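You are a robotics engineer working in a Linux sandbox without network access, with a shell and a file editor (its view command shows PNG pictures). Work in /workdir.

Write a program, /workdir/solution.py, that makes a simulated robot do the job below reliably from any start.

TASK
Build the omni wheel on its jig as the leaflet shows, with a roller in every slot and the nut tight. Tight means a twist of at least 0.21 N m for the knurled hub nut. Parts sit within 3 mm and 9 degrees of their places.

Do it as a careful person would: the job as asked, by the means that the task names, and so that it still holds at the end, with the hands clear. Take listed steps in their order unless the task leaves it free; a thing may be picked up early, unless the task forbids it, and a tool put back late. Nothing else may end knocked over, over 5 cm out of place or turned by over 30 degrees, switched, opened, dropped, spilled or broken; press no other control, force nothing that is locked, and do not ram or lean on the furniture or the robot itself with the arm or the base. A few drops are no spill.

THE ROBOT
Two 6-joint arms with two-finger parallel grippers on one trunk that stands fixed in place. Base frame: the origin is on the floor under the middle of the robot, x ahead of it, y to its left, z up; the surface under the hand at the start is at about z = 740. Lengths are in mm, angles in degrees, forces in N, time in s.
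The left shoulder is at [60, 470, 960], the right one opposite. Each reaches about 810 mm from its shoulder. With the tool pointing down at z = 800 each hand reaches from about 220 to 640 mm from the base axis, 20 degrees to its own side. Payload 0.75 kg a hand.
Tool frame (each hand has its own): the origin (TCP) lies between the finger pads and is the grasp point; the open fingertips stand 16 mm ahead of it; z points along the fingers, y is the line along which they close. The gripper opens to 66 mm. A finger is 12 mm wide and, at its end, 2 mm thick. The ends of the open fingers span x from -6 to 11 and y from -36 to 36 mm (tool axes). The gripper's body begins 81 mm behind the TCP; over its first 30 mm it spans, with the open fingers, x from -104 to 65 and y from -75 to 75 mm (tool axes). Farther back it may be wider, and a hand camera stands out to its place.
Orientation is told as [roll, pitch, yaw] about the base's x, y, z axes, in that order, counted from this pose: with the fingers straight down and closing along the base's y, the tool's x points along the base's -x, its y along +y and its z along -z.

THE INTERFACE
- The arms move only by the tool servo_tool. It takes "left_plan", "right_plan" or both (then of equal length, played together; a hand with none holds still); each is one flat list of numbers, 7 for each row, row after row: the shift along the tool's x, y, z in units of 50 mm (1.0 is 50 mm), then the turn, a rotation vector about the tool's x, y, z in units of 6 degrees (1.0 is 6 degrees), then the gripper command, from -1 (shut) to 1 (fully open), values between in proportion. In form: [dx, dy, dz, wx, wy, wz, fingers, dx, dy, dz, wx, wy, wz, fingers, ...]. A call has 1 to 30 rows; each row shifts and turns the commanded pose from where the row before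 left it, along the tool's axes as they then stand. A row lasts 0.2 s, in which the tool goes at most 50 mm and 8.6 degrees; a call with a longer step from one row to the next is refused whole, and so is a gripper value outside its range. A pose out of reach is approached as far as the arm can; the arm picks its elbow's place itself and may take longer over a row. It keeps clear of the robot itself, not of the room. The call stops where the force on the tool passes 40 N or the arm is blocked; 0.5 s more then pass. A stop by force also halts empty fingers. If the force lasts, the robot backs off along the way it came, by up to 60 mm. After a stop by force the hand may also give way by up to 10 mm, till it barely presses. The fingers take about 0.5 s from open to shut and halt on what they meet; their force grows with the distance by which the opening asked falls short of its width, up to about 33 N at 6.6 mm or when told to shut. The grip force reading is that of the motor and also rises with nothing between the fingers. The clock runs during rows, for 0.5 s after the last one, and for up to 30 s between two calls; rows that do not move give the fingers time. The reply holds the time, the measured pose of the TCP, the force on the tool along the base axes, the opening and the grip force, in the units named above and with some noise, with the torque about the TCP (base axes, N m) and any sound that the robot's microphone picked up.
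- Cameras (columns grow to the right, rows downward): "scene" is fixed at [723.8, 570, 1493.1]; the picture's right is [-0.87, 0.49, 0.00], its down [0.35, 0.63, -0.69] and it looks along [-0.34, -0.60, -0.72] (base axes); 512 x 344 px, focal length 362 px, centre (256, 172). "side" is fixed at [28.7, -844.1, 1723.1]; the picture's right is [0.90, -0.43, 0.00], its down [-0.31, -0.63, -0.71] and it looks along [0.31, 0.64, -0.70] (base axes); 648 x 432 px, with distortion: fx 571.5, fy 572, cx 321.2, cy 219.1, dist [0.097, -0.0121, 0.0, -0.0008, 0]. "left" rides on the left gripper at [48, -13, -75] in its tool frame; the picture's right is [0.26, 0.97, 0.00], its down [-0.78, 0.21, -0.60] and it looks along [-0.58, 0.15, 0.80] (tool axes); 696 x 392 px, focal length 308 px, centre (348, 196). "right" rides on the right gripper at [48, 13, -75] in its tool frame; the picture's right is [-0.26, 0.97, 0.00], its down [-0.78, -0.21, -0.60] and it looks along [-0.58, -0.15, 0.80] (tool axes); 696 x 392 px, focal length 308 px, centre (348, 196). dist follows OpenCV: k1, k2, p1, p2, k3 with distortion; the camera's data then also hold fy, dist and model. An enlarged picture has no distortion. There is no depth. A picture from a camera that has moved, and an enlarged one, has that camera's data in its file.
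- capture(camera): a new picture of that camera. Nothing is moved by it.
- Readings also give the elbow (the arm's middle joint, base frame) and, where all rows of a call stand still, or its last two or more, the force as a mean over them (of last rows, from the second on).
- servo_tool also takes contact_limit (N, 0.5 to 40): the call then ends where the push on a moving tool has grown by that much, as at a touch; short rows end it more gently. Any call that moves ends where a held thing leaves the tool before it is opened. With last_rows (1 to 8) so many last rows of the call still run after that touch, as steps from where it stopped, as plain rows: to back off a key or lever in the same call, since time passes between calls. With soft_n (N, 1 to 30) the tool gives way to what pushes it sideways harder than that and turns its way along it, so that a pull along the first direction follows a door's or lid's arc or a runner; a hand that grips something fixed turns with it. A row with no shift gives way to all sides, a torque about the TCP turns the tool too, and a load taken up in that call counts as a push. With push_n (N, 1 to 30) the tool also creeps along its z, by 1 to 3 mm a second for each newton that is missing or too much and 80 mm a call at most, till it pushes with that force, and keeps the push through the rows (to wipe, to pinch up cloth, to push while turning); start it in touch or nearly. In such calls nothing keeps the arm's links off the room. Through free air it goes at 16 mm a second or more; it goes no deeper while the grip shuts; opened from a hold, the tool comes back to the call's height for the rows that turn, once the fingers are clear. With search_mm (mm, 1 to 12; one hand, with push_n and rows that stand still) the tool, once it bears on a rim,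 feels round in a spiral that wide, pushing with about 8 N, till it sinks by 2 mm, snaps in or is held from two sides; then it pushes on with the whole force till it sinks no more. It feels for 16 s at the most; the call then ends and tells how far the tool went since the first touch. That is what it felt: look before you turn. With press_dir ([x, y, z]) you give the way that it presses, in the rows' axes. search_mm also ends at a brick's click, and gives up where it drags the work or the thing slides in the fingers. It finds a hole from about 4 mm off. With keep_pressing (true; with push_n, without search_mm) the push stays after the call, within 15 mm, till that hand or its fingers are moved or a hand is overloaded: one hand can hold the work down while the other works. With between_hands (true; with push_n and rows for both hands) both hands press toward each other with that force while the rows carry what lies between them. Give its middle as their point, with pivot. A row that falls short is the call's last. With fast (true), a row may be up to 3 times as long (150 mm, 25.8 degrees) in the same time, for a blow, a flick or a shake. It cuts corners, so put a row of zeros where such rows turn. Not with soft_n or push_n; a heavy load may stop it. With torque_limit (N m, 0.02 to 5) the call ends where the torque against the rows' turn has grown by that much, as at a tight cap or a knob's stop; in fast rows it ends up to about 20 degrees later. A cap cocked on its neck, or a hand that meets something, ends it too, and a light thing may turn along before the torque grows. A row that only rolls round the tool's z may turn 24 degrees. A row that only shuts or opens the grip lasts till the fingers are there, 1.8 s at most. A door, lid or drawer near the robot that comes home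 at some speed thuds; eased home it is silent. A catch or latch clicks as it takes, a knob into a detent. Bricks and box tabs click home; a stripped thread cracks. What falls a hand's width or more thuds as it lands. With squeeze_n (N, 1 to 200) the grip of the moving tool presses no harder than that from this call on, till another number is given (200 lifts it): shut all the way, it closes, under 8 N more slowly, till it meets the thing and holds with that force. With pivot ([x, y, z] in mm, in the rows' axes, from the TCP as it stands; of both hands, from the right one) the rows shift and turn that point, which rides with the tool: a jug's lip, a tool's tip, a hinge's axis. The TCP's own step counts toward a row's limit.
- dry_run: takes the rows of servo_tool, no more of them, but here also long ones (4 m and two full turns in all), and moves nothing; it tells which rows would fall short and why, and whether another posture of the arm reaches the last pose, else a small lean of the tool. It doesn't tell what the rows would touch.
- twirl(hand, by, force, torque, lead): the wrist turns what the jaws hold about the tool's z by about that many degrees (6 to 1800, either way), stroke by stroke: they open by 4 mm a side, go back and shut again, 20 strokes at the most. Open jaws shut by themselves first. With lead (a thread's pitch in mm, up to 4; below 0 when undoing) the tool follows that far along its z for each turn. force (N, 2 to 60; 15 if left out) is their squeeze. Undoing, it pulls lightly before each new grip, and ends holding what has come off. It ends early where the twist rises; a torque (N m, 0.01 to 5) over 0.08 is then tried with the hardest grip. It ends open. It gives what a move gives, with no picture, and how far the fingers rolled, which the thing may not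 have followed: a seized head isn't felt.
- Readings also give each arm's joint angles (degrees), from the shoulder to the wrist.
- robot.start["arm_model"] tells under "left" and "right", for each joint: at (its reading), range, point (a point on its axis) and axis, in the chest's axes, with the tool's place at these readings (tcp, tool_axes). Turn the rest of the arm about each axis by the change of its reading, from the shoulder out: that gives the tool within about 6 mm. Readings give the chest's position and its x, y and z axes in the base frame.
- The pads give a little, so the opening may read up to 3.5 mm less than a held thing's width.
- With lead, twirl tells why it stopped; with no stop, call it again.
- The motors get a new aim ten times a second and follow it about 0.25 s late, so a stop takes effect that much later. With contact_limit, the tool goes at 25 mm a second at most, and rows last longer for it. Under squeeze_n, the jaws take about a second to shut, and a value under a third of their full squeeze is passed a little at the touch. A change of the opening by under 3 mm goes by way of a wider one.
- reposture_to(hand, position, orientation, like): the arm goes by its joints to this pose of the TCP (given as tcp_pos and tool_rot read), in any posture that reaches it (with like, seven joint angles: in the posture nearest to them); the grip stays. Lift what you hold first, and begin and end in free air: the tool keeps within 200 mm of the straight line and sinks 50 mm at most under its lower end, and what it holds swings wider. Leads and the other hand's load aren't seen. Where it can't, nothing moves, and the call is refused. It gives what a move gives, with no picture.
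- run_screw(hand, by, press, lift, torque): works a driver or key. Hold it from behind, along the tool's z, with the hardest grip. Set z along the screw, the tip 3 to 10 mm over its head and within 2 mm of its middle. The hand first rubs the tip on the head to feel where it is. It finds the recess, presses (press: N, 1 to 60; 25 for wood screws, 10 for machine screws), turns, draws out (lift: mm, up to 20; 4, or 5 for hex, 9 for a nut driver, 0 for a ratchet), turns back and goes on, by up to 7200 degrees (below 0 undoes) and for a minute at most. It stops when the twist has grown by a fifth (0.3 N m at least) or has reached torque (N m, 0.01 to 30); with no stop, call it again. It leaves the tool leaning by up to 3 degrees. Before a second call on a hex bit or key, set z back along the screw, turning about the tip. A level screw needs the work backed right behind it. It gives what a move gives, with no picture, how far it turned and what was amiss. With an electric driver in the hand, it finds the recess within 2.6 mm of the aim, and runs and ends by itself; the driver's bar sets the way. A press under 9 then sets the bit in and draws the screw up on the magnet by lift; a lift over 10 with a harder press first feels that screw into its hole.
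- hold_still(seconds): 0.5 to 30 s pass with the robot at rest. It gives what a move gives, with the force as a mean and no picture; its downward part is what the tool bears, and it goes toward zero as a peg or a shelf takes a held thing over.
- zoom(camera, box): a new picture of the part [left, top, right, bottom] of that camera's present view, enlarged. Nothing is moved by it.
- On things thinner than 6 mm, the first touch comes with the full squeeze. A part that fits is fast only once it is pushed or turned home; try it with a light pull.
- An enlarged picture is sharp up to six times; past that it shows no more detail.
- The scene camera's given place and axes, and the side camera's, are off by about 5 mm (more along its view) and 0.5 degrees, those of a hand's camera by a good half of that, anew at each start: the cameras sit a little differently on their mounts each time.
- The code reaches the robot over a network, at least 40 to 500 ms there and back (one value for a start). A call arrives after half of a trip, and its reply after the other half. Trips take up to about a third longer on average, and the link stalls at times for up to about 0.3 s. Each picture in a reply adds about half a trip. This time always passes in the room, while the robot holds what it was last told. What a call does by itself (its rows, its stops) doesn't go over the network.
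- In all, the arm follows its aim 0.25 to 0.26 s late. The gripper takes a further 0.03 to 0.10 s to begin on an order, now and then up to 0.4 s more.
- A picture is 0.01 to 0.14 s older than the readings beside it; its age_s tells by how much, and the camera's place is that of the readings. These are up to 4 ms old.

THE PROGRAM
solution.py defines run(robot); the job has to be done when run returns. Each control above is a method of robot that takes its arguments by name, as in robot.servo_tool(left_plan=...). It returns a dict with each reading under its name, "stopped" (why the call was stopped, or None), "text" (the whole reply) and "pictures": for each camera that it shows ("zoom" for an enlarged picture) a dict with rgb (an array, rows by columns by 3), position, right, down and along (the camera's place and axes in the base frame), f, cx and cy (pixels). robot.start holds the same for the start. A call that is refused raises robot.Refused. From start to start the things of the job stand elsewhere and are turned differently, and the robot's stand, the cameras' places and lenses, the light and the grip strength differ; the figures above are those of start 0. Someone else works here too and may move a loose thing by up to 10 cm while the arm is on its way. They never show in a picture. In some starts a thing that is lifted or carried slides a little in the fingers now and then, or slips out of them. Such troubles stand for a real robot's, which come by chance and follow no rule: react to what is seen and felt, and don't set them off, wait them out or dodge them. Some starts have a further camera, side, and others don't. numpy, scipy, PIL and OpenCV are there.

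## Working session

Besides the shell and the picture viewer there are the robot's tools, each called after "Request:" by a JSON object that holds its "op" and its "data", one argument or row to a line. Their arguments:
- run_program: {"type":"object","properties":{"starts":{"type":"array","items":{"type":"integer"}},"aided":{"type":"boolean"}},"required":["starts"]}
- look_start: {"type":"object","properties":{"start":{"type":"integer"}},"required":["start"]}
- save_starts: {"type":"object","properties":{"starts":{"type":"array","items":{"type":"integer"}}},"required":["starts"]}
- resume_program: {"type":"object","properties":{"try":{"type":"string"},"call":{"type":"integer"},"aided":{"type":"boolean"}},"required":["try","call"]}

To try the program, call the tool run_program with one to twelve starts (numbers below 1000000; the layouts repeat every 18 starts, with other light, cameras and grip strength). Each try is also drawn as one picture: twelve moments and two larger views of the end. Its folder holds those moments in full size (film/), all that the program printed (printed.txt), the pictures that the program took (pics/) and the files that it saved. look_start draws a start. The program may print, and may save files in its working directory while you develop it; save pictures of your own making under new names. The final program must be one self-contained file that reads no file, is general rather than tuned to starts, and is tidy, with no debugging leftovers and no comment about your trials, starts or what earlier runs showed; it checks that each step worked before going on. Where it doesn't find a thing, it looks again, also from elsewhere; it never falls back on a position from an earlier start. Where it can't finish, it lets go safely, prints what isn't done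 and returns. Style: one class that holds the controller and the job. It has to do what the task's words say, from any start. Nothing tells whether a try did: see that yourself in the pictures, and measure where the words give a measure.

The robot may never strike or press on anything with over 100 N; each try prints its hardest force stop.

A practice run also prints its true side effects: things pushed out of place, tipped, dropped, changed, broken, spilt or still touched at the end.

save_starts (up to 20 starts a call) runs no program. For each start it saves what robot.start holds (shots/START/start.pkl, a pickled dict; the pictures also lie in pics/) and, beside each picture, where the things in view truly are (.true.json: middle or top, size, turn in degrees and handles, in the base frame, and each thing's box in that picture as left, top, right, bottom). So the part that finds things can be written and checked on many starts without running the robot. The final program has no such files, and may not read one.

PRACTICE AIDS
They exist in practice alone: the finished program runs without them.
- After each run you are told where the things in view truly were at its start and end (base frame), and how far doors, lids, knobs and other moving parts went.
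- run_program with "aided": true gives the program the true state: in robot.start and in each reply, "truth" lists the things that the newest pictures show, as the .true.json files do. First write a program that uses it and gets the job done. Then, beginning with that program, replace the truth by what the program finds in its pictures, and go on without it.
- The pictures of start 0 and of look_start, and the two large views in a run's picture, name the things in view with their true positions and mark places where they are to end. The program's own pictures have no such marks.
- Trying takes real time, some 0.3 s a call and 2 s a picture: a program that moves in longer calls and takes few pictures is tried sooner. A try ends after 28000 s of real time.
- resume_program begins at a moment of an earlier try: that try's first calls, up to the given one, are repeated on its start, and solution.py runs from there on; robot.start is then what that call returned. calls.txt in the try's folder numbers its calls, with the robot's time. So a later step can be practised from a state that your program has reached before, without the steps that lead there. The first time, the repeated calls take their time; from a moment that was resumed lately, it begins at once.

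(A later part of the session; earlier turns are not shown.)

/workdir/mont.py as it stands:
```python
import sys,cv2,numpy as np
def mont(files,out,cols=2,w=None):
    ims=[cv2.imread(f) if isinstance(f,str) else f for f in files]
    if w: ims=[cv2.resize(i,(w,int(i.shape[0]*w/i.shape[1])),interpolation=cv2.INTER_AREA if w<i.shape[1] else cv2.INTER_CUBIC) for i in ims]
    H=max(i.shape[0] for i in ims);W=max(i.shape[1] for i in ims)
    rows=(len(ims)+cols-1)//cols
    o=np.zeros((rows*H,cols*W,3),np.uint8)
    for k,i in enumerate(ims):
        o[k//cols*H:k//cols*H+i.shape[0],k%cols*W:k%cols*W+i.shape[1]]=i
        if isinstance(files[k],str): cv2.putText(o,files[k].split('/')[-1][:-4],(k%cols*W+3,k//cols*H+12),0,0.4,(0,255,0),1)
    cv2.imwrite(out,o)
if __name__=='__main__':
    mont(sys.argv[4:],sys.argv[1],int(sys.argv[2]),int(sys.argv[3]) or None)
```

```bash
cd /workdir; d=$(ls -d runs/* | tail -1); cat $d/printed.txt; ls $d/pics | head -20; head $d/calls.txt
```

```text
/workdir/runs/003_start0 ['.link', 'solution.py', 'printed.txt', 'pics'] True ['Refused', 'start']
0 right hand would fall short: row 1 (row 1: joint 2 at its end (1 is at the shoulder); short by 129.0 mm and 14.0 degrees; no clear posture reaches the last pose from here)
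15 right hand would fall short: row 1 (row 1: joint 2 at its end (1 is at the shoulder); short by 58.0 mm and 6.0 degrees; no clear posture reaches the last pose from here; it does with the tool turned by [20.0, -22.0, 0.0] degrees about the base axes)
25 right hand would fall short: row 1 (row 1: joint 2 at its end (1 is at the shoulder); short by 10.0 mm and 1.0 degrees; no clear posture reaches the last pose from here; it does with the tool turned by [28.0, -3.0, 9.0] degrees about the base axes)
30 every row is in reach
35 every row is in reach
45 every row is in reach
1.7 [354.1, -221.9, 1048.9] [-0.8, 0.8, 0.1] [0.2, -0.6, 0.6] [0.06, 0.02, 0.03] [40.2, 5.6, 0.0, 85.2, 0.0, 90.4, 40.0] None [] 5371.2
2.5 [354.1, -221.9, 1048.9] [-0.8, 0.8, 0.1] [-0.3, -0.6, -1.1] [0.04, 0.01, 0.04] [40.2, 5.6, 0.0, 85.2, 0.0, 90.4, 40.0] None [] 5371.7
3.3 [354.1, -221.9, 1048.9] [-0.8, 0.8, 0.1] [0.2, -0.8, 0.3] [0.03, 0.03, 0.04] [40.2, 5.6, 0.0, 85.2, 0.0, 90.4, 40.0] None [] 5372.3
time_s: 3.3
left_tcp_pos: [342.8, 86.4, 1022.8]
left_tool_rot: [1.1, 0.7, -0.2]
left_contact_force: [0.1, -0.5, 1.0]
left_mean force: [0.76, -0.87, 0.19]
left_wrist_torque: [0.07, 0.03, 0.01]
left_width: 65.9
left_grip_force: 0.0
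left_joint angles: [53.6, 25.2, 0.0, 61.7, -0.1, 94.4, 53.4]
left_elbow: [167.1, 323.5, 1205.3]
right_tcp_pos: [354.1, -221.9, 1048.9]
right_tool_rot: [-0.8, 0.8, 0.1]
right_contact_force: [0.2, -0.8, 0.3]
right_mean force: [-0.32, -0.76, -0.26]
right_wrist_torque: [0.03, 0.03, 0.04]
right_width: 66.0
right_grip_force: 0.1
right_joint angles: [40.2, 5.6, 0.0, 85.2, 0.0, 90.4, 40.0]
right_elbow: [129.0, -410.8, 1253.4]
right joints allow a turn about the tool's z of: [130.0, -210.0]
chest position: [-0.1, -0.0, 960.0]
chest axes: [[1.0, 0.0, 0.0], [0.0, 1.0, 0.0], [0.0, 0.0, 1.0]]
5.7 [476.5, -81.3, 878.2] [-0.2, -29.2, 43.0] [-6.3, -5.3, 0.7] [-0.1, 0.04, -0.05] [43.1, 30.7, 0.0, 86.0, -0.4, 34.1, 0.4] None [] 5373.6
6.5 [477.1, -80.8, 877.9] [-0.1, -29.4, 42.9] [-5.4, -5.0, 0.9] [-0.11, 0.04, -0.02] [43.1, 30.8, 0.0, 86.0, -0.3, 33.9, 0.3] None [] 5374.6
7.3 [477.3, -80.7, 878.0] [-0.1, -29.4, 42.9] [-5.2, -3.9, 1.1] [-0.1, 0.08, -0.06] [43.1, 30.8, 0.0, 85.9, -0.3, 33.9, 0.3] None [] 5375.1
9.0 [477.6, -80.7, 878.1] [-0.1, -29.4, 42.9] [-5.4, -3.9, 0.9] [-0.08, 0.08, -0.02] [43.0, 30.9, 0.0, 85.9, -0.3, 33.9, 0.3] None [] 5376.0
9.8 [479.6, -80.1, 879.2] [-0.1, -29.6, 43.0] [-6.0, -5.6, 0.5] [0.04, -0.09, -0.05] [42.9, 31.0, 0.0, 85.4, -0.2, 34.0, 0.0] None [] 5376.6
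10.6 [481.4, -80.0, 878.5] [-0.1, -29.6, 43.2] [-6.9, -4.3, 0.4] [0.06, -0.1, -0.05] [42.7, 31.3, 0.0, 85.1, 0.1, 34.0, -0.5] None [] 5377.1
11.4 [483.1, -79.9, 879.6] [-0.1, -29.7, 43.1] [-6.9, -5.6, 0.7] [0.06, -0.09, -0.05] [42.6, 31.4, 0.0, 84.7, 0.3, 34.3, -0.7] None [] 5377.7
12.2 [484.7, -80.1, 879.5] [-0.1, -29.6, 43.1] [-7.6, -4.9, 0.3] [0.04, -0.07, -0.03] [42.5, 31.6, 0.0, 84.3, 0.4, 34.5, -0.9] None [] 5378.6
13.0 [487.2, -80.3, 879.9] [-0.1, -29.6, 43.1] [-6.6, -5.2, 0.6] [0.07, -0.07, -0.05] [42.3, 31.9, 0.0, 83.7, 0.6, 34.8, -1.2] None [] 5379.1

13.8 [487.3, -80.3, 880.0] [-0.1, -29.7, 43.1] [-3.8, -3.7, -1.1] [0.02, -0.01, 0.03] [42.3, 31.9, 0.0, 83.7, 0.6, 34.8, -1.2] None [] 5379.6
14.7 [487.5, -80.3, 880.0] [-0.1, -29.7, 43.1] [2.2, 1.0, 1.5] [-0.05, 0.11, 0.05] [42.3, 31.9, 0.0, 83.7, 0.5, 34.8, -1.2] None [] 5380.1
15.4 [486.9, -81.0, 878.3] [-0.2, -29.6, 43.0] [3.7, 3.4, -0.4] [-0.09, 0.09, 0.03] [42.3, 31.9, 0.0, 84.0, 0.3, 34.6, -0.9] None [] 5380.7
16.3 [485.7, -82.0, 875.9] [-0.2, -29.4, 42.9] [4.5, 3.4, -0.2] [-0.09, 0.09, 0.05] [42.3, 31.9, 0.0, 84.5, 0.2, 34.3, -0.8] None [] 5381.2
17.1 [482.6, -81.7, 873.0] [-0.2, -29.1, 43.0] [6.4, 5.1, -0.6] [-0.05, 0.08, 0.04] [42.6, 31.9, 0.0, 85.0, 0.0, 34.0, -0.4] None [] 5381.7

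17.9 [481.9, -81.2, 873.0] [-0.2, -29.1, 43.0] [1.9, 1.2, -1.4] [0.05, -0.06, 0.03] [42.7, 31.9, 0.0, 85.0, -0.2, 34.0, -0.1] None [] 5382.8
18.7 [480.6, -80.3, 873.0] [-0.2, -29.0, 42.9] [-1.4, -2.4, -1.3] [0.04, -0.04, 0.05] [42.9, 31.9, 0.0, 85.0, -0.4, 34.2, 0.3] None [] 5383.3
19.5 [480.9, -79.1, 874.3] [-0.2, -29.1, 42.9] [-3.6, -3.7, -1.8] [0.07, -0.08, 0.03] [43.0, 31.9, 0.0, 84.7, -0.4, 34.3, 0.4] None [] 5384.4
20.3 [480.8, -76.3, 877.4] [-0.2, -29.3, 42.9] [-4.6, -5.4, 0.3] [0.08, -0.05, 0.04] [43.2, 31.9, 0.0, 84.2, -0.6, 34.7, 0.7] None [] 5385.0
21.1 [480.6, -74.0, 879.3] [-0.2, -29.5, 42.9] [-5.5, -5.8, -0.1] [0.07, -0.04, 0.04] [43.4, 31.9, 0.0, 83.8, -0.8, 34.8, 1.0] None [] 5385.9

21.9 [480.7, -73.9, 879.4] [-0.2, -29.5, 42.9] [-2.4, -2.4, 1.0] [-0.06, 0.04, 0.0] [43.4, 31.9, 0.0, 83.8, -0.8, 34.8, 1.1] None [] 5386.8
22.8 [480.8, -73.6, 879.6] [-0.2, -29.6, 42.9] [2.1, 1.9, 1.2] [-0.1, 0.07, -0.04] [43.4, 31.9, 0.0, 83.8, -0.7, 34.8, 1.1] None [] 5387.5
23.6 [479.9, -74.2, 877.8] [-0.1, -29.5, 43.0] [2.4, 4.7, 0.4] [-0.11, 0.07, -0.03] [43.4, 31.9, 0.0, 84.1, -0.6, 34.6, 0.8] None [] 5388.7
24.4 [479.3, -75.3, 876.1] [-0.1, -29.3, 43.1] [4.1, 5.1, -1.0] [-0.09, 0.06, -0.04] [43.4, 31.9, 0.0, 84.4, -0.5, 34.4, 0.5] None [] 5389.6
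25.2 [478.3, -77.8, 873.2] [-0.1, -29.0, 43.1] [5.8, 6.3, -1.4] [-0.05, 0.11, -0.03] [43.2, 31.9, 0.0, 84.9, -0.4, 34.2, 0.4] None [] 5390.3

26.0 [478.4, -78.1, 873.2] [-0.1, -29.0, 43.1] [4.8, 6.5, -2.6] [0.02, -0.03, -0.04] [43.2, 31.9, 0.0, 84.9, -0.3, 34.2, 0.3] None [] 5391.0
26.8 [478.0, -78.3, 873.0] [-0.1, -28.8, 43.1] [2.5, 4.4, -2.6] [0.06, -0.08, -0.02] [43.2, 31.9, 0.0, 85.0, -0.3, 34.4, 0.3] None [] 5391.7
27.6 [477.9, -78.7, 873.9] [-0.1, -28.8, 43.1] [4.5, 4.7, -3.4] [0.07, -0.11, -0.07] [43.2, 31.7, 0.0, 85.0, -0.3, 34.6, 0.3] None [] 5392.4
28.4 [477.1, -79.4, 875.4] [-0.1, -28.5, 43.2] [1.8, 2.4, -4.0] [0.02, -0.07, -0.05] [43.2, 31.5, 0.0, 85.0, -0.3, 35.0, 0.2] None [] 5393.1
29.2 [476.7, -80.5, 876.1] [-0.1, -28.3, 43.1] [0.7, 2.2, -3.6] [0.05, -0.11, -0.05] [43.1, 31.4, 0.0, 85.0, -0.2, 35.4, 0.1] None [] 5394.3

30.1 [476.9, -80.3, 876.5] [-0.1, -28.4, 43.1] [3.6, 4.7, -2.2] [-0.09, 0.07, 0.03] [43.1, 31.4, 0.0, 84.9, -0.2, 35.3, 0.1] None [] 5394.8
30.9 [477.8, -79.9, 876.9] [-0.1, -28.6, 43.1] [2.3, 4.3, -1.9] [-0.07, 0.14, -0.07] [43.1, 31.4, 0.0, 84.9, -0.2, 35.1, 0.1] None [] 5395.3
31.6 [478.5, -79.3, 877.5] [-0.1, -29.0, 43.1] [1.7, 2.1, -0.4] [-0.09, 0.11, -0.03] [43.1, 31.3, 0.0, 84.9, -0.2, 34.8, 0.1] None [] 5395.8
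32.5 [479.3, -78.4, 878.2] [-0.1, -29.4, 43.1] [3.9, 3.6, -0.4] [-0.04, 0.12, 0.01] [43.1, 31.3, 0.0, 85.0, -0.2, 34.4, 0.1] None [] 5396.5
33.3 [479.6, -78.2, 878.4] [-0.1, -29.5, 43.1] [0.9, 2.1, -0.4] [-0.14, 0.09, 0.01] [43.1, 31.3, 0.0, 85.0, -0.2, 34.3, 0.1] None [] 5397.1

Traceback (most recent call last):
  File "solution.py", line 37, in run
    r=robot.capture(camera='right');show(r)
                                    ~~~~^^^
  File "solution.py", line 23, in show
    print(r['time_s'],r['right_tcp_pos'],r['right_tool_rot'],r['right_contact_force'],r['right_wrist_torque'],r['right_joint angles'],r['stopped'],list(r['pictures']),round(time.time()%10000,1))
          ~^^^^^^^^^^
KeyError: 'time_s'
000_left.json
000_left.png
000_right.json
000_right.png
000_scene.json
000_scene.png
000_side.json
000_side.png
049_right.json
049_right.png
1 0.1 s dry_run
2 0.2 s dry_run
3 0.3 s dry_run
4 0.7 s dry_run
5 0.8 s dry_run
6 0.9 s dry_run
7 1.7 s servo_tool
8 2.5 s servo_tool
9 3.3 s servo_tool
10 5.7 s servo_tool
```

```bash
cd /workdir; cat > kin.py <<'E'
import numpy as np
from scipy.spatial.transform import Rotation as Rot
SIGN={'left':-1,'right':1}
def rx(a): c,s=np.cos(np.radians(a)),np.sin(np.radians(a)); return np.array([[1,0,0],[0,c,-s],[0,s,c]])
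def ry(a): c,s=np.cos(np.radians(a)),np.sin(np.radians(a)); return np.array([[c,0,s],[0,1,0],[-s,0,c]])
def rz(a): c,s=np.cos(np.radians(a)),np.sin(np.radians(a)); return np.array([[c,-s,0],[s,c,0],[0,0,1]])
DOWN=np.diag([-1.,1,-1])
def pose(R=np.eye(3),p=(0,0,0)):
    T=np.eye(4);T[:3,:3]=R;T[:3,3]=p;return T
def inv(T): return pose(T[:3,:3].T,-T[:3,:3].T@T[:3,3])
def apply(T,P): return np.asarray(P)@T[:3,:3].T+T[:3,3]
def rotvec(R): return np.degrees(Rot.from_matrix(R).as_rotvec())
def turn(v): return Rot.from_rotvec(np.radians(v)).as_matrix()
def shoulder(h): return np.array([60,-470*SIGN[h],960.])
def fk(h,q):
    A=rz(q[0]);B=A@ry(q[1]+q[2])
    R=B@rz(q[3])@ry(q[4])@rz(q[5])
    return pose(R,shoulder(h)+A@ry(q[1])@[60,0,300]+B@[0,0,300]+R@[0,0,199.7])
LOW=np.array([-175,-104,2,-175,-105,-175]);HIGH=np.array([175,70,178,175,126,175])
def ik(h,T):
    w=T[:3,3]-199.7*T[:3,2]-shoulder(h)
    a=np.degrees(np.arctan2(w[1],w[0]));r=np.hypot(w[0],w[1]);L=np.hypot(60,300);o=np.degrees(np.arctan2(60,300))
    c=(r*r+w[2]**2-L*L-300**2)/(2*L*300)
    if abs(c)>1: return None
    e=np.arccos(c)
    q2=np.degrees(np.arctan2(r,w[2])-np.arctan2(300*np.sin(e),L+300*np.cos(e)))-o
    q4=np.degrees(e)+o
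    W=(rz(a)@ry(q2+q4)).T@T[:3,:3]
    q6=np.degrees(np.arccos(np.clip(W[2,2],-1,1)))
    q5=np.degrees(np.arctan2(W[1,2],W[0,2]));q7=np.degrees(np.arctan2(W[2,1],-W[2,0]))
    return np.array([a,q2,q4,q5,q6,q7])
def read_pose(r,h): 
    a=r[h+'_tool_rot'];return pose(rz(a[2])@ry(a[1])@rx(a[0])@DOWN,r[h+'_tcp_pos'])
def read_q(r,h):
    q=np.delete(r[h+'_joint angles'],2);s=SIGN[h];return q*[s,1,1,s,1,s]
def lean(az,th,roll=0): return rz(az)@ry(-th)@DOWN@rz(roll)
def rows(Ts,g):
    out=[]
    for A,B in zip(Ts[:-1],Ts[1:]):
        D=inv(A)@B
        out+=[float(x) for x in list(D[:3,3]/50)+list(rotvec(D[:3,:3])/6)+[g]]
    return out
def line(A,B,mm=30,deg=6):
    v=rotvec(A[:3,:3].T@B[:3,:3]);d=B[:3,3]-A[:3,3]
    n=int(max(1,np.ceil(np.linalg.norm(d)/mm),np.ceil(np.linalg.norm(v)/deg)))
    return [pose(A[:3,:3]@turn(v*i/n),A[:3,3]+d*i/n) for i in range(n+1)]
def campose(p): return pose(np.array([p['right'],p['down'],p['along']]).T,p['position'])
def azim(h,p):
    d=np.asarray(p)[:2]-shoulder(h)[:2];return np.degrees(np.arctan2(d[1],d[0]))
class Simple:
    def __init__(s,robot):
        s.robot=robot;s.r=robot.start
        s.cmd={h:read_pose(s.r,h) for h in SIGN};s.g={h:1. for h in SIGN}
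        s.mount={h:inv(s.cmd[h])@campose(s.r['pictures'][h]) for h in SIGN}
    def go(s,h,T,g=None,mm=30,deg=6,**k):
        if g is not None: s.g[h]=g
        Ts=line(s.cmd[h],T,mm,deg)
        for i in range(0,len(Ts)-1,30):
            s.r=s.robot.servo_tool(**{h+'_plan':rows(Ts[i:i+31],s.g[h])},**k)
            if s.r['stopped']: print('STOP',s.r['stopped'])
        s.cmd[h]=T
        return s.r
E
python3 - <<'E'
import pickle
from kin import *
np.set_printoptions(precision=2,suppress=True)
for s in range(0,18,3):
    st=pickle.load(open(f'shots/{s}/start.pkl','rb'))
    for h in SIGN:
        T=read_pose(st,h);q=read_q(st,h)
        a=np.delete(st['arm_model'][h]['at'],2)*[SIGN[h],1,1,SIGN[h],1,SIGN[h]]
        M=inv(T)@campose(st['pictures'][h])
        print(h,ik(h,T)-a,fk(h,a)[:3,3]-T[:3,3],M[:3,3],M[:3,2]*100,M[:3,0]*100)
E
cat > solution.py <<'E'
import sys;sys.path.insert(0,'/workdir')
from kin import *
import time
def run(robot):
    s=Simple(robot)
    def look(h,P,az,th,roll,dist,size,tag,px=(365,110)):
        R=lean(az,th,roll);M=s.mount[h]
        d=np.array([(px[0]-348)/308,(px[1]-196)/308,1]);d=d/np.linalg.norm(d)*dist
        if h=='left': d[0]=-d[0]
        T=pose(R,np.array(P)-R@apply(M,d))
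        q=ik(h,T)
        print(tag,h,T[:3,3].round(),None if q is None else q.round())
        if q is None or q[1]>69: return
        up=pose(np.eye(3),[0,0,0])
        s.go(h,T)
        t=time.time()
        p=robot.capture(camera=h)['pictures'][h]
        c=apply(inv(campose(p)),P);u=c[0]/c[2]*308+348;v=c[1]/c[2]*308+196;w=size/c[2]*308/2
        t1=time.time()
        robot.zoom(camera=h,box=[int(max(0,u-w*1.77)),int(max(0,v-w)),int(min(696,u+w*1.77)),int(min(392,v+w))])
        print('   ',t1-t,time.time()-t1)
    def home(h): s.go(h,read_pose(robot.start,h))
    look('right',[530,-151,773],34,20,0,190,100,'hub')
    look('right',[530,-151,773],34,45,0,190,100,'hub')
    look('right',[648,-215,750],23,25,0,200,120,'spoked')
    look('right',[648,-215,750],23,10,60,220,120,'spoked')
    look('right',[574,6,750],43,20,0,200,100,'jig')
    look('right',[574,6,750],43,35,90,200,120,'jig')
    look('right',[445,-241,756],30,0,0,150,60,'roller')
    look('right',[445,-241,756],60,20,0,150,60,'roller')
    robot.zoom(camera='scene',box=[150,60,300,180])
    robot.zoom(camera='side',box=[300,180,480,340])
    home('right')
    look('left',[632,239,748],-22,20,0,180,110,'slotted')
    robot.zoom(camera='left',box=[230,40,400,140])
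    look('left',[632,239,748],-22,30,100,180,110,'slotted')
    robot.zoom(camera='left',box=[230,40,400,140])
    look('left',[387,38,744],-50,10,0,150,60,'collar')
    robot.zoom(camera='scene',box=[200,130,350,260])
    robot.zoom(camera='side',box=[220,130,400,280])
    s.go('left',pose(lean(0,20,0),[600,60,950]))
    robot.capture(camera='left')
    s.go('left',pose(lean(-20,40,0),[640,60,1020]),g=-1)
    robot.capture(camera='left')
E
```

```text
left [-0.01 -0.   -0.03  0.02  0.07 -0.04] [ 0.08 -0.13 -0.17] [ 48.   -11.83 -74.58] [-57.84  15.27  80.13] [25.61 96.67  0.08]
right [-0.02 -0.1   0.11  0.02 -0.03 -0.01] [ 0.28  0.33 -0.1 ] [ 48.36  12.56 -75.31] [-57.82 -15.32  80.12] [-25.69  96.64  -0.05]
left [-0.   -0.12  0.19  0.05 -0.17 -0.02] [ 0.03 -0.29  0.06] [ 47.54 -13.17 -74.84] [-57.63  15.22  80.29] [25.57 96.68  0.03]
right [-0.05 -0.11  0.14  0.02 -0.06  0.  ] [ 0.13  0.51 -0.07] [ 48.55  13.03 -75.43] [-57.73 -15.48  80.17] [-25.65  96.66   0.19]
left [ 0.   -0.11  0.19 -0.   -0.14 -0.01] [ 0.18 -0.27  0.08] [ 48.1  -11.96 -74.66] [-57.68  15.27  80.25] [25.65 96.64  0.05]
right [ 0.01 -0.12  0.19 -0.09 -0.1   0.08] [0.24 0.5  0.09] [ 48.22  12.79 -75.74] [-57.62 -15.28  80.29] [-25.54  96.69   0.06]
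left [-0.02 -0.07  0.07  0.03  0.01 -0.03] [ 0.2  -0.31 -0.18] [ 47.01 -12.71 -74.47] [-57.88  15.29  80.1 ] [25.59 96.66  0.02]
right [ 0.04 -0.17  0.21 -0.05 -0.1   0.14] [ 0.48  0.45 -0.06] [ 48.17  12.85 -75.55] [-57.81 -15.22  80.16] [-25.61  96.66  -0.12]
left [-0.01 -0.1   0.13  0.09 -0.06 -0.05] [-0.01 -0.44 -0.06] [ 48.44 -12.04 -74.64] [-57.62  15.24  80.3 ] [25.59 96.68  0.02]
right [-0.04 -0.14  0.14  0.   -0.05  0.06] [ 0.13  0.6  -0.16] [ 48.4   13.02 -75.32] [-57.73 -15.25  80.21] [-25.48  96.69   0.04]
left [-0.03 -0.07  0.1   0.03 -0.01 -0.08] [ 0.31 -0.21 -0.03] [ 48.9  -12.47 -74.65] [-57.77  15.18  80.2 ] [25.44 96.72  0.02]
right [ 0.   -0.09  0.09 -0.03  0.03  0.02] [ 0.26  0.46 -0.19] [ 47.95  12.73 -75.45] [-57.69 -15.28  80.24] [-25.78  96.62  -0.15]
```

Request:
{"op": "run_program", "data": {
  "starts": [0],
  "aided": true
}}

```text
start 0: the program ran to its end; ended at 43 s after 44 calls; force stops 0; side effects: none; picture: runs/004_start0/film.png
truly, at the start (base frame, mm): hexagon hub middle [530.0, -151.0, 773.0], turned -61.0 degrees; slotted plate middle [632.0, 239.0, 748.0], turned -87.0 degrees; spoked plate middle [648.0, -215.0, 750.0], turned -104.0 degrees; clamp collar middle [387.0, 38.0, 744.0], turned -128.0 degrees; rubber roller middle [393.0, 314.0, 756.0], turned -130.0 degrees; rubber roller middle [363.0, 277.0, 756.0], turned -130.0 degrees; rubber roller middle [332.0, 240.0, 756.0], turned -130.0 degrees; rubber roller middle [437.0, 278.0, 756.0], turned -130.0 degrees; rubber roller middle [406.0, 241.0, 756.0], turned -130.0 degrees; rubber roller middle [375.0, 204.0, 756.0], turned -130.0 degrees; rubber roller middle [445.0, -241.0, 756.0], turned -116.0 degrees; rubber roller middle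 [424.0, -285.0, 756.0], turned -116.0 degrees; rubber roller middle [403.0, -328.0, 756.0], turned -116.0 degrees; rubber roller middle [495.0, -266.0, 756.0], turned -116.0 degrees; rubber roller middle [474.0, -309.0, 756.0], turned -116.0 degrees; rubber roller middle [454.0, -352.0, 756.0], turned -116.0 degrees
truly, at the end (base frame, mm): hexagon hub middle [530.0, -151.0, 773.0], turned -61.0 degrees; slotted plate middle [632.0, 239.0, 748.0], turned -87.0 degrees; spoked plate middle [648.0, -215.0, 750.0], turned -104.0 degrees; clamp collar middle [387.0, 38.0, 744.0], turned -128.0 degrees; rubber roller middle [393.0, 314.0, 756.0], turned -130.0 degrees; rubber roller middle [363.0, 277.0, 756.0], turned -130.0 degrees; rubber roller middle [332.0, 240.0, 756.0], turned -130.0 degrees; rubber roller middle [437.0, 278.0, 756.0], turned -130.0 degrees; rubber roller middle [406.0, 241.0, 756.0], turned -130.0 degrees; rubber roller middle [375.0, 204.0, 756.0], turned -130.0 degrees; rubber roller middle [445.0, -241.0, 756.0], turned -116.0 degrees; rubber roller middle [424.0, -285.0, 756.0], turned -116.0 degrees; rubber roller middle [403.0, -328.0, 756.0], turned -116.0 degrees; rubber roller middle [495.0, -266.0, 756.0], turned -116.0 degrees; rubber roller middle [474.0, -309.0, 756.0], turned -116.0 degrees; rubber roller middle [454.0, -352.0, 756.0], turned -116.0 degrees
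hub right [ 488. -185.  862.] [34. 26. 94.  0. 39. -1.]
    1.2539193630218506 1.0758275985717773
hub right [ 461. -203.  830.] [  33.   22.  123.  178.   10. -178.]
    1.1869518756866455 1.0159473419189453
spoked right [ 587. -246.  840.] [23. 36. 83. -0. 36.  0.]
    1.3275680541992188 0.9074921607971191
spoked right [ 600. -208.  874.] [26. 50. 47. -1. 73. 63.]
    1.2254488468170166 0.8450112342834473
jig right [533. -39. 846.] [42. 54. 47.  0. 59. -1.]
    1.3666911125183105 0.8541960716247559
jig right [508. -22. 838.] [45. 44. 73. -3. 29. 94.]
    1.1824932098388672 0.9480311870574951
roller right [ 443. -250.  820.] [30. 29. 97.  0. 55. -0.]
    1.3486666679382324 0.8779795169830322
roller right [ 437. -268.  814.] [ 23.  21. 115.  25.  30. -57.]
    1.2269046306610107 0.8921976089477539
slotted left [589. 261. 830.] [-21.  39.  79.  -0.  42.   1.]
    1.2258968353271484 1.0668768882751465
slotted left [601. 269. 832.] [-20.  36.  87.  -2.  27. 104.]
    1.7298080921173096 0.9220049381256104
collar left [380.  55. 807.] [-53.  38.  83.   1.  49.  -3.]
    1.3386647701263428 1.0548911094665527
```

```bash
cd /workdir; d=$(ls -d runs/* | tail -1); cat $d/printed.txt; ls $d/pics | grep png | tr '\n' ' '
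```

```text
hub right [ 488. -185.  862.] [34. 26. 94.  0. 39. -1.]
    1.2539193630218506 1.0758275985717773
hub right [ 461. -203.  830.] [  33.   22.  123.  178.   10. -178.]
    1.1869518756866455 1.0159473419189453
spoked right [ 587. -246.  840.] [23. 36. 83. -0. 36.  0.]
    1.3275680541992188 0.9074921607971191
spoked right [ 600. -208.  874.] [26. 50. 47. -1. 73. 63.]
    1.2254488468170166 0.8450112342834473
jig right [533. -39. 846.] [42. 54. 47.  0. 59. -1.]
    1.3666911125183105 0.8541960716247559
jig right [508. -22. 838.] [45. 44. 73. -3. 29. 94.]
    1.1824932098388672 0.9480311870574951
roller right [ 443. -250.  820.] [30. 29. 97.  0. 55. -0.]
    1.3486666679382324 0.8779795169830322
roller right [ 437. -268.  814.] [ 23.  21. 115.  25.  30. -57.]
    1.2269046306610107 0.8921976089477539
slotted left [589. 261. 830.] [-21.  39.  79.  -0.  42.   1.]
    1.2258968353271484 1.0668768882751465
slotted left [601. 269. 832.] [-20.  36.  87.  -2.  27. 104.]
    1.7298080921173096 0.9220049381256104
collar left [380.  55. 807.] [-53.  38.  83.   1.  49.  -3.]
    1.3386647701263428 1.0548911094665527
000_left.png 000_right.png 000_scene.png 000_side.png 002_right.png 003_zoom.png 005_right.png 006_zoom.png 009_right.png 010_zoom.png 012_right.png 013_zoom.png 016_right.png 017_zoom.png 019_right.png 020_zoom.png 023_right.png 024_zoom.png 026_right.png 027_zoom.png 028_zoom.png 029_zoom.png 033_left.png 034_zoom.png 035_zoom.png 038_left.png 039_zoom.png 040_zoom.png 042_left.png 043_zoom.png 044_zoom.png 045_zoom.png 048_left.png 050_left.png 
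```

```bash
cd /workdir; p=runs/004_start0/pics; python3 mont.py v/a.png 2 0 $p/{002_right,003_zoom,006_zoom,010_zoom,013_zoom,017_zoom,024_zoom,027_zoom}.png; python3 mont.py v/b.png 2 0 $p/{034,035,039,040,043,028,029,044}_zoom.png
```

```text
(no output)
```

View /workdir/v/a.png

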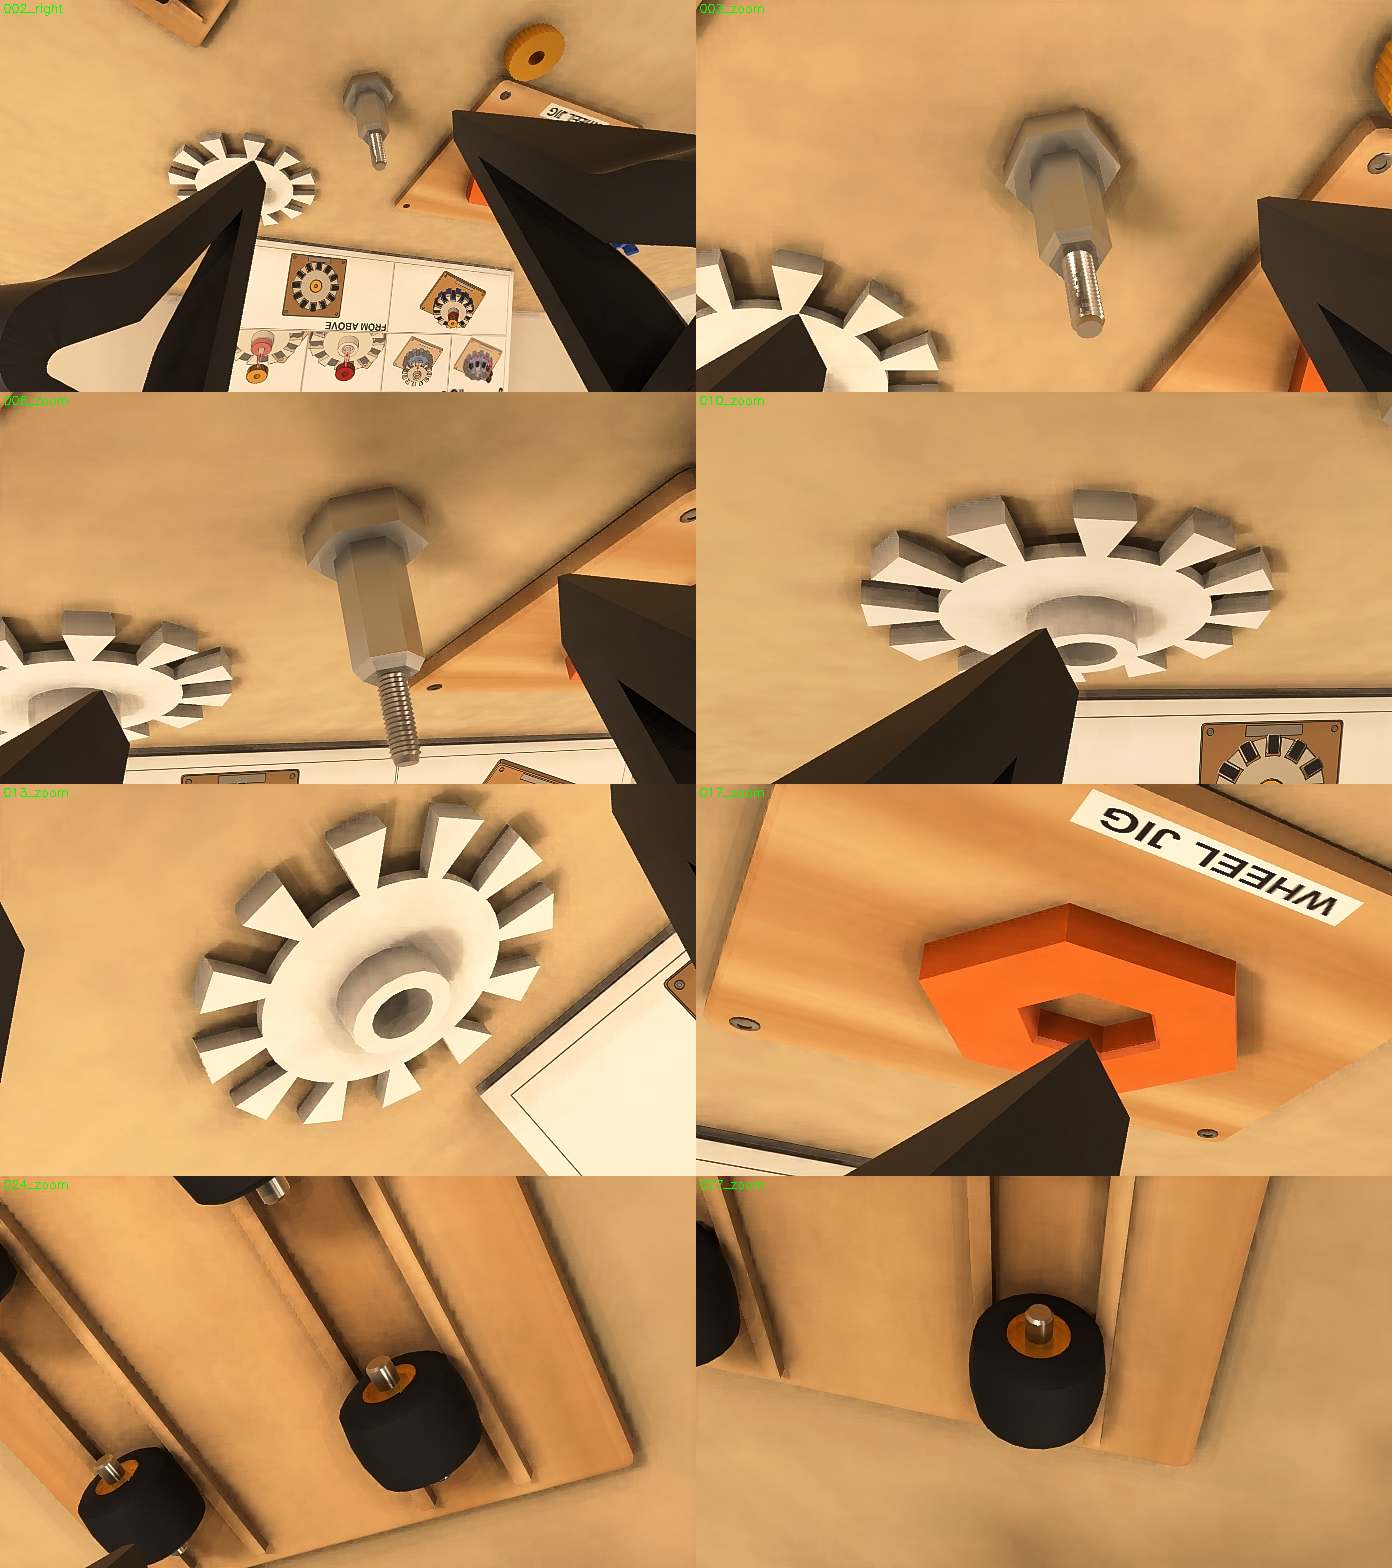

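View /workdir/v/b.png

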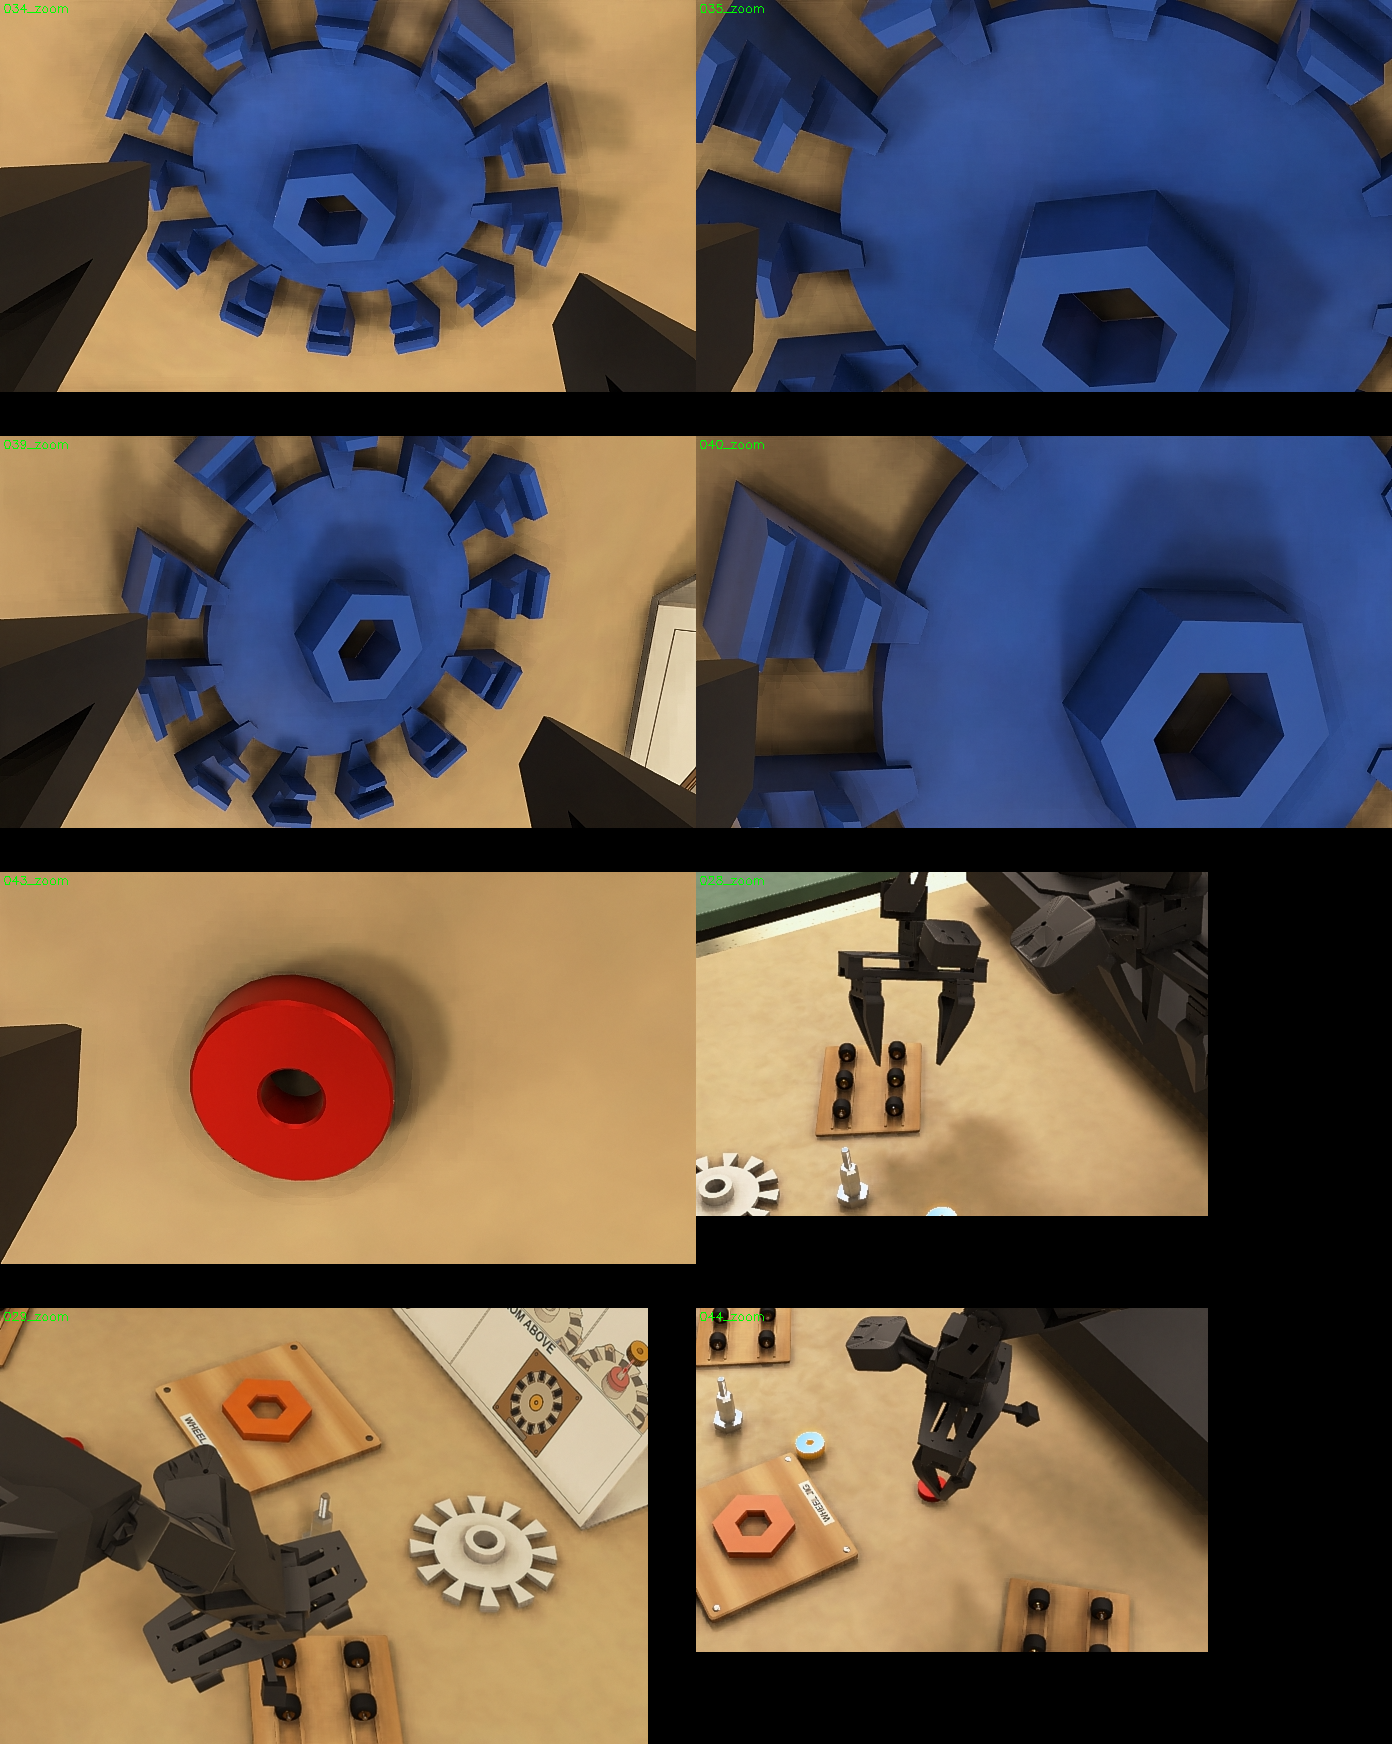

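```bash
cd /workdir; cat > vis.py <<'E'
import numpy as np, cv2, json
from kin import *

def ring(r,z,n=36,phase=0.):
    a=np.radians(phase+np.arange(n)*360/n)
    return np.c_[r*np.cos(a),r*np.sin(a),np.full(n,float(z))]
def hexagon(flats,z): return ring(flats/np.sqrt(3),z,6)
def loft(rings,closed=False):
    """Triangles of a skin over counter-clockwise rings that run up the outside."""
    n,m=len(rings[0]),len(rings);F=[]
    for k in range(m if closed else m-1):
        a,b=k*n,(k+1)%m*n
        for i in range(n):
            j=(i+1)%n;F+=[(a+i,a+j,b+j),(a+i,b+j,b+i)]
    if not closed:
        t=(m-1)*n
        for i in range(1,n-1): F+=[(0,i+1,i),(t,t+i,t+i+1)]
    return np.concatenate(rings),np.array(F)
def moved(solid,T): return apply(T,solid[0]),solid[1]
class Mesh:
    def __init__(s,solids,sharp=24):
        off=np.cumsum([0]+[len(v) for v,f in solids])
        s.V=np.concatenate([v for v,f in solids]);s.F=np.concatenate([f+o for (v,f),o in zip(solids,off)])
        A,B,C=s.V[s.F].transpose(1,0,2);N=np.cross(B-A,C-A);s.N=N/(np.linalg.norm(N,axis=1)[:,None]+1e-12)
        s.D=(s.N*A).sum(1)
        E=np.sort(np.c_[s.F.ravel(),np.roll(s.F,-1,1).ravel()],1);o=np.lexsort(E.T)
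        E=E[o][::2];G=(o//3).reshape(-1,2);c=(s.N[G[:,0]]*s.N[G[:,1]]).sum(1)
        k=c<0.99995;s.E=E[k];s.G=G[k];s.sharp=c[k]<np.cos(np.radians(sharp))
class Pic:
    def __init__(s,p):
        s.rgb=p['rgb'];s.f=p['f'];s.c=np.array([p['cx'],p['cy']])-0.5;s.T=campose(p)
        u,_,v=np.linalg.svd(s.T[:3,:3]);s.T[:3,:3]=u@v
        s.h,s.w=s.rgb.shape[:2]
        im=np.sqrt(s.rgb.astype(np.float32)+4)*16
        s.im=cv2.GaussianBlur(im,(0,0),0.7)
    def px(s,P): return P[...,:2]/P[...,2:]*s.f+s.c
    def ray(s,uv):
        uv=np.asarray(uv,float);return np.concatenate([(uv-s.c)/s.f,np.ones(uv.shape[:-1]+(1,))],-1)
def load(f):
    p=json.load(open(f[:-4]+'.json'));p={k:(np.array(v) if isinstance(v,list) else v) for k,v in p.items()}
    p['rgb']=cv2.imread(f)[...,::-1].copy();return p
def hidden(P,scene,eps=0.25):
    out=np.zeros(len(P),bool)
    if not len(P): return out
    Q=(P*(1-eps/np.linalg.norm(P,axis=1))[:,None]).astype(np.float32)
    for m,T in scene:
        eye=inv(T)[:3,3];tri=apply(T,m.V)[m.F[m.N@eye-m.D>1e-3]]
        if not len(tri): continue
        A,B,C=tri.transpose(1,0,2);det=(A*np.cross(B,C)).sum(1)[:,None]
        ok=np.abs(det[:,0])>1e-6
        a,b,c=[Q@(np.cross(u,v)[ok]/det[ok]).T.astype(np.float32) for u,v in ((B,C),(C,A),(A,B))]
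        out|=((np.minimum(np.minimum(a,b),c)>0)&(a+b+c>1)).any(1)
    return out
def samples(pic,m,T,scene,step=5,margin=3):
    """edge index, fraction along the edge, normals in the picture"""
    eye=inv(T)[:3,3];front=(m.N@eye-m.D>0)[m.G]
    k=np.flatnonzero((front[:,0]!=front[:,1])|(front[:,0]&m.sharp))
    V=apply(T,m.V);k=k[(V[m.E[k]][...,2]>8).all(1)]
    a,b=pic.px(V[m.E[k,0]]),pic.px(V[m.E[k,1]]);L=np.linalg.norm(b-a,axis=1)
    cum=np.r_[0,np.cumsum(L)];at=np.arange(step/2,cum[-1],step);i=np.searchsorted(cum,at)-1
    t=(at-cum[i])/L[i];e=k[i];P=V[m.E[e,0]]*(1-t[:,None])+V[m.E[e,1]]*t[:,None]
    uv=pic.px(P);d=(b-a)[i]/L[i,None]
    ok=(uv>margin).all(1)&(uv<[pic.w-1-margin,pic.h-1-margin]).all(1)
    ok[ok]=~hidden(P[ok],scene)
    return e[ok],t[ok],np.c_[-d[ok,1],d[ok,0]]
def points(m,e,t): return m.V[m.E[e,0]]*(1-t[:,None])+m.V[m.E[e,1]]*t[:,None]
def profiles(pic,uv,n,reach):
    s=np.arange(-reach-1,reach+1.01,0.5);tan=np.c_[-n[:,1],n[:,0]];acc=0
    for w in (-1.5,0,1.5):
        g=(uv[:,None]+s[None,:,None]*n[:,None]+w*tan[:,None]).astype(np.float32)
        acc=acc+cv2.remap(pic.im,g[...,0],g[...,1],cv2.INTER_LINEAR,borderMode=cv2.BORDER_REPLICATE)/3
    return s[1:-1],np.linalg.norm(acc[:,2:]-acc[:,:-2],axis=2)
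def peaks(pic,uv,n,reach,K=4,floor=2.5):
    s,g=profiles(pic,uv,n,reach)
    l,c,r=g[:,:-2],g[:,1:-1],g[:,2:]
    st=np.where((c>=l)&(c>r)&(c>floor),c,0);sub=s[1:-1]+0.25*(l-r)/np.minimum(l-2*c+r,-1e-6)
    o=np.argsort(-st,1)[:,:K]
    return np.take_along_axis(sub,o,1),np.take_along_axis(st,o,1)
def draw(pic,items,scene=None,scale=2,step=3):
    im=cv2.resize(pic.rgb[...,::-1],None,fx=scale,fy=scale,interpolation=cv2.INTER_CUBIC)
    for m,T in items:
        e,t,n=samples(pic,m,T,scene or items,step)
        for u in (pic.px(apply(T,points(m,e,t)))+0.5)*scale-0.5:
            cv2.circle(im,(int(round(u[0]*8)),int(round(u[1]*8))),5,(0,255,0),-1,cv2.LINE_AA,3)
    return im
def orient_maps(pic,blur=1.5,sat=8):
    im=cv2.GaussianBlur(pic.im,(0,0),blur)
    gx=cv2.Sobel(im,cv2.CV_32F,1,0)/8;gy=cv2.Sobel(im,cv2.CV_32F,0,1)/8
    xx,yy,xy=(gx*gx).sum(2),(gy*gy).sum(2),(gx*gy).sum(2);w=1/(xx+yy+(sat/blur)**2)
    return cv2.GaussianBlur(np.dstack([(xx-yy)*w,2*xy*w]),(0,0),blur)
def best_shift(O,uv,n,R):
    P=cv2.copyMakeBorder(O,R,R,R,R,cv2.BORDER_CONSTANT);a,b=P[...,0].copy(),P[...,1].copy();S=np.zeros((2*R+1,2*R+1),np.float32)
    for (u,v),c,s in zip(np.round(uv).astype(int),n[:,0]**2-n[:,1]**2,2*n[:,0]*n[:,1]):
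        S+=np.float32(c)*a[v:v+2*R+1,u:u+2*R+1]+np.float32(s)*b[v:v+2*R+1,u:u+2*R+1]
    j,i=np.unravel_index(S.argmax(),S.shape);return np.array([i-R,j-R]),S.max()/max(len(uv),1)
E
cat > parts.py <<'E'
from vis import *
def box(x0,x1,y0,y1,z0,z1): return loft([np.array([[x0,y0,z],[x1,y0,z],[x1,y1,z],[x0,y1,z]],float) for z in (z0,z1)])
def tooth(profile,half,z0=0.):
    return loft([np.array([[r,-half(r),z0],[r,half(r),z0],[r,half(r),z],[r,-half(r),z]]) for r,z in profile])
def hub(p): return [loft([hexagon(28-2*p['c0'],0),hexagon(28,p['c0h']),hexagon(28,p['fl'])]),
    loft([hexagon(p['sh'],p['fl']),hexagon(p['sh'],p['z1']),hexagon(p['sh2'],p['z2'])]),
    loft([ring(p['st'],p['z2'],20),ring(p['st'],p['z3'],20),ring(p['st2'],p['top'],20)])]
HUB=dict(c0=0.1,c0h=0.2,fl=8,sh=16,z1=43,sh2=12,z2=46,st=3.9,z3=66,st2=3,top=66.6)
def slotted(p):
    half=lambda r:p['w0']+(r-50)*p['k']
    a,b=p['rn']-p['nw'],p['rn']+p['nw']
    prof=[(p['r0'],p['z0']),(p['r1'],p['z0']),(p['r1']+.01,p['zt']),(a-p['ch'],p['zt']),(a,p['zc']),(a+.01,p['zn']),(b-.01,p['zn']),(b,p['zc']),(b+p['ch'],p['zt']),(p['r2'],p['zt'])]
    t=tooth(prof,half)
    return [loft([ring(p['R'],0,48),ring(p['R'],p['th'],48)]),
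        loft([hexagon(p['bo'],p['th']),hexagon(p['bo'],p['H']),hexagon(p['hole'],p['H']),hexagon(p['hole'],p['th'])],True)]+[moved(t,pose(rz(p['ph']+30*k))) for k in range(12)]
SLOT=dict(w0=6,k=0.268,rn=51,nw=2.5,r0=36,z0=5,r1=45,zt=14,ch=1.5,zc=12,zn=5,r2=58.4,R=39,th=4,bo=28,H=16,hole=17,ph=15)
def spoked(p):
    half=lambda r:p['w0']+(r-50)*p['k']
    t=tooth([(p['r0'],p['zt']),(p['r2'],p['zt'])],half)
    return [loft([ring(p['R'],p['zd'],48),ring(p['R'],p['zt'],48)]),
        loft([ring(p['bo'],p['zt']),ring(p['bo'],p['H']),ring(p['hole'],p['H']),ring(p['hole'],p['zt'])],True)]+[moved(t,pose(rz(15+30*k))) for k in range(12)]
SPOK=dict(w0=5.5,k=0.268,r0=39,r2=58.4,zt=8,zd=4,R=39,bo=15,H=20,hole=9)
def socket(p): return [loft([hexagon(p['out'],p['b']),hexagon(p['out'],p['H']),hexagon(p['ch'],p['H']),hexagon(p['in'],p['zc']),hexagon(p['in'],p['b'])],True)]
def jig(p): return socket(p)+[box(-p['x'],p['x'],-p['y'],p['y'],0,p['b'])]
JIG=dict(out=66,b=6,H=16,ch=32,zc=14,x=75,y=75);JIG['in']=29
def collar(p): return [loft([ring(15,0),ring(15,p['H']-p['c']),ring(15-p['c'],p['H']),ring(p['h2'],p['H']),ring(p['h'],p['H']-p['c']),ring(p['h'],0)],True)]
COL=dict(H=9,c=0.6,h=4.5,h2=5)
def nut(p): return [loft([ring(p['R'],0),ring(p['R'],p['H']),ring(p['h'],p['H']),ring(p['h'],0)],True)]
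NUT=dict(R=15,H=10,h=4)
def roller(p):
    X=pose(ry(90));w=p['w']
    pr=[(p['re'],-w),(p['rm'],-w/2),(10,0),(p['rm'],w/2),(p['re'],w)]
    return [moved(loft([ring(r,z,32) for r,z in pr]),X),moved(loft([ring(p['pin'],-11,16),ring(p['pin'],11,16)]),X)]
ROL=dict(w=6,re=9,rm=9.8,pin=2)
E
cat > t1.py <<'E'
from parts import *
from mont import mont
d='runs/004_start0/pics/'
def at(x,y,yaw,z=740): return pose(rz(yaw),[x,y,z])
L=[('003',hub(HUB),at(530,-151,-61)),('006',hub(HUB),at(530,-151,-61)),('013',spoked(SPOK),at(648,-215,-104)),('017',jig(JIG),at(574,6,-100)),('034',slotted(SLOT),at(632,239,-87)),('024',roller(ROL),at(445,-241,-116,756))]
o=[]
for f,s,T in L:
    pic=Pic(load(d+f+'_zoom.png'));m=Mesh(s)
    o.append(draw(pic,[(m,inv(pic.T)@T)],scale=1))
mont(o,'v/a.png',2)
E
python3 t1.py
```

```text
(no output)
```

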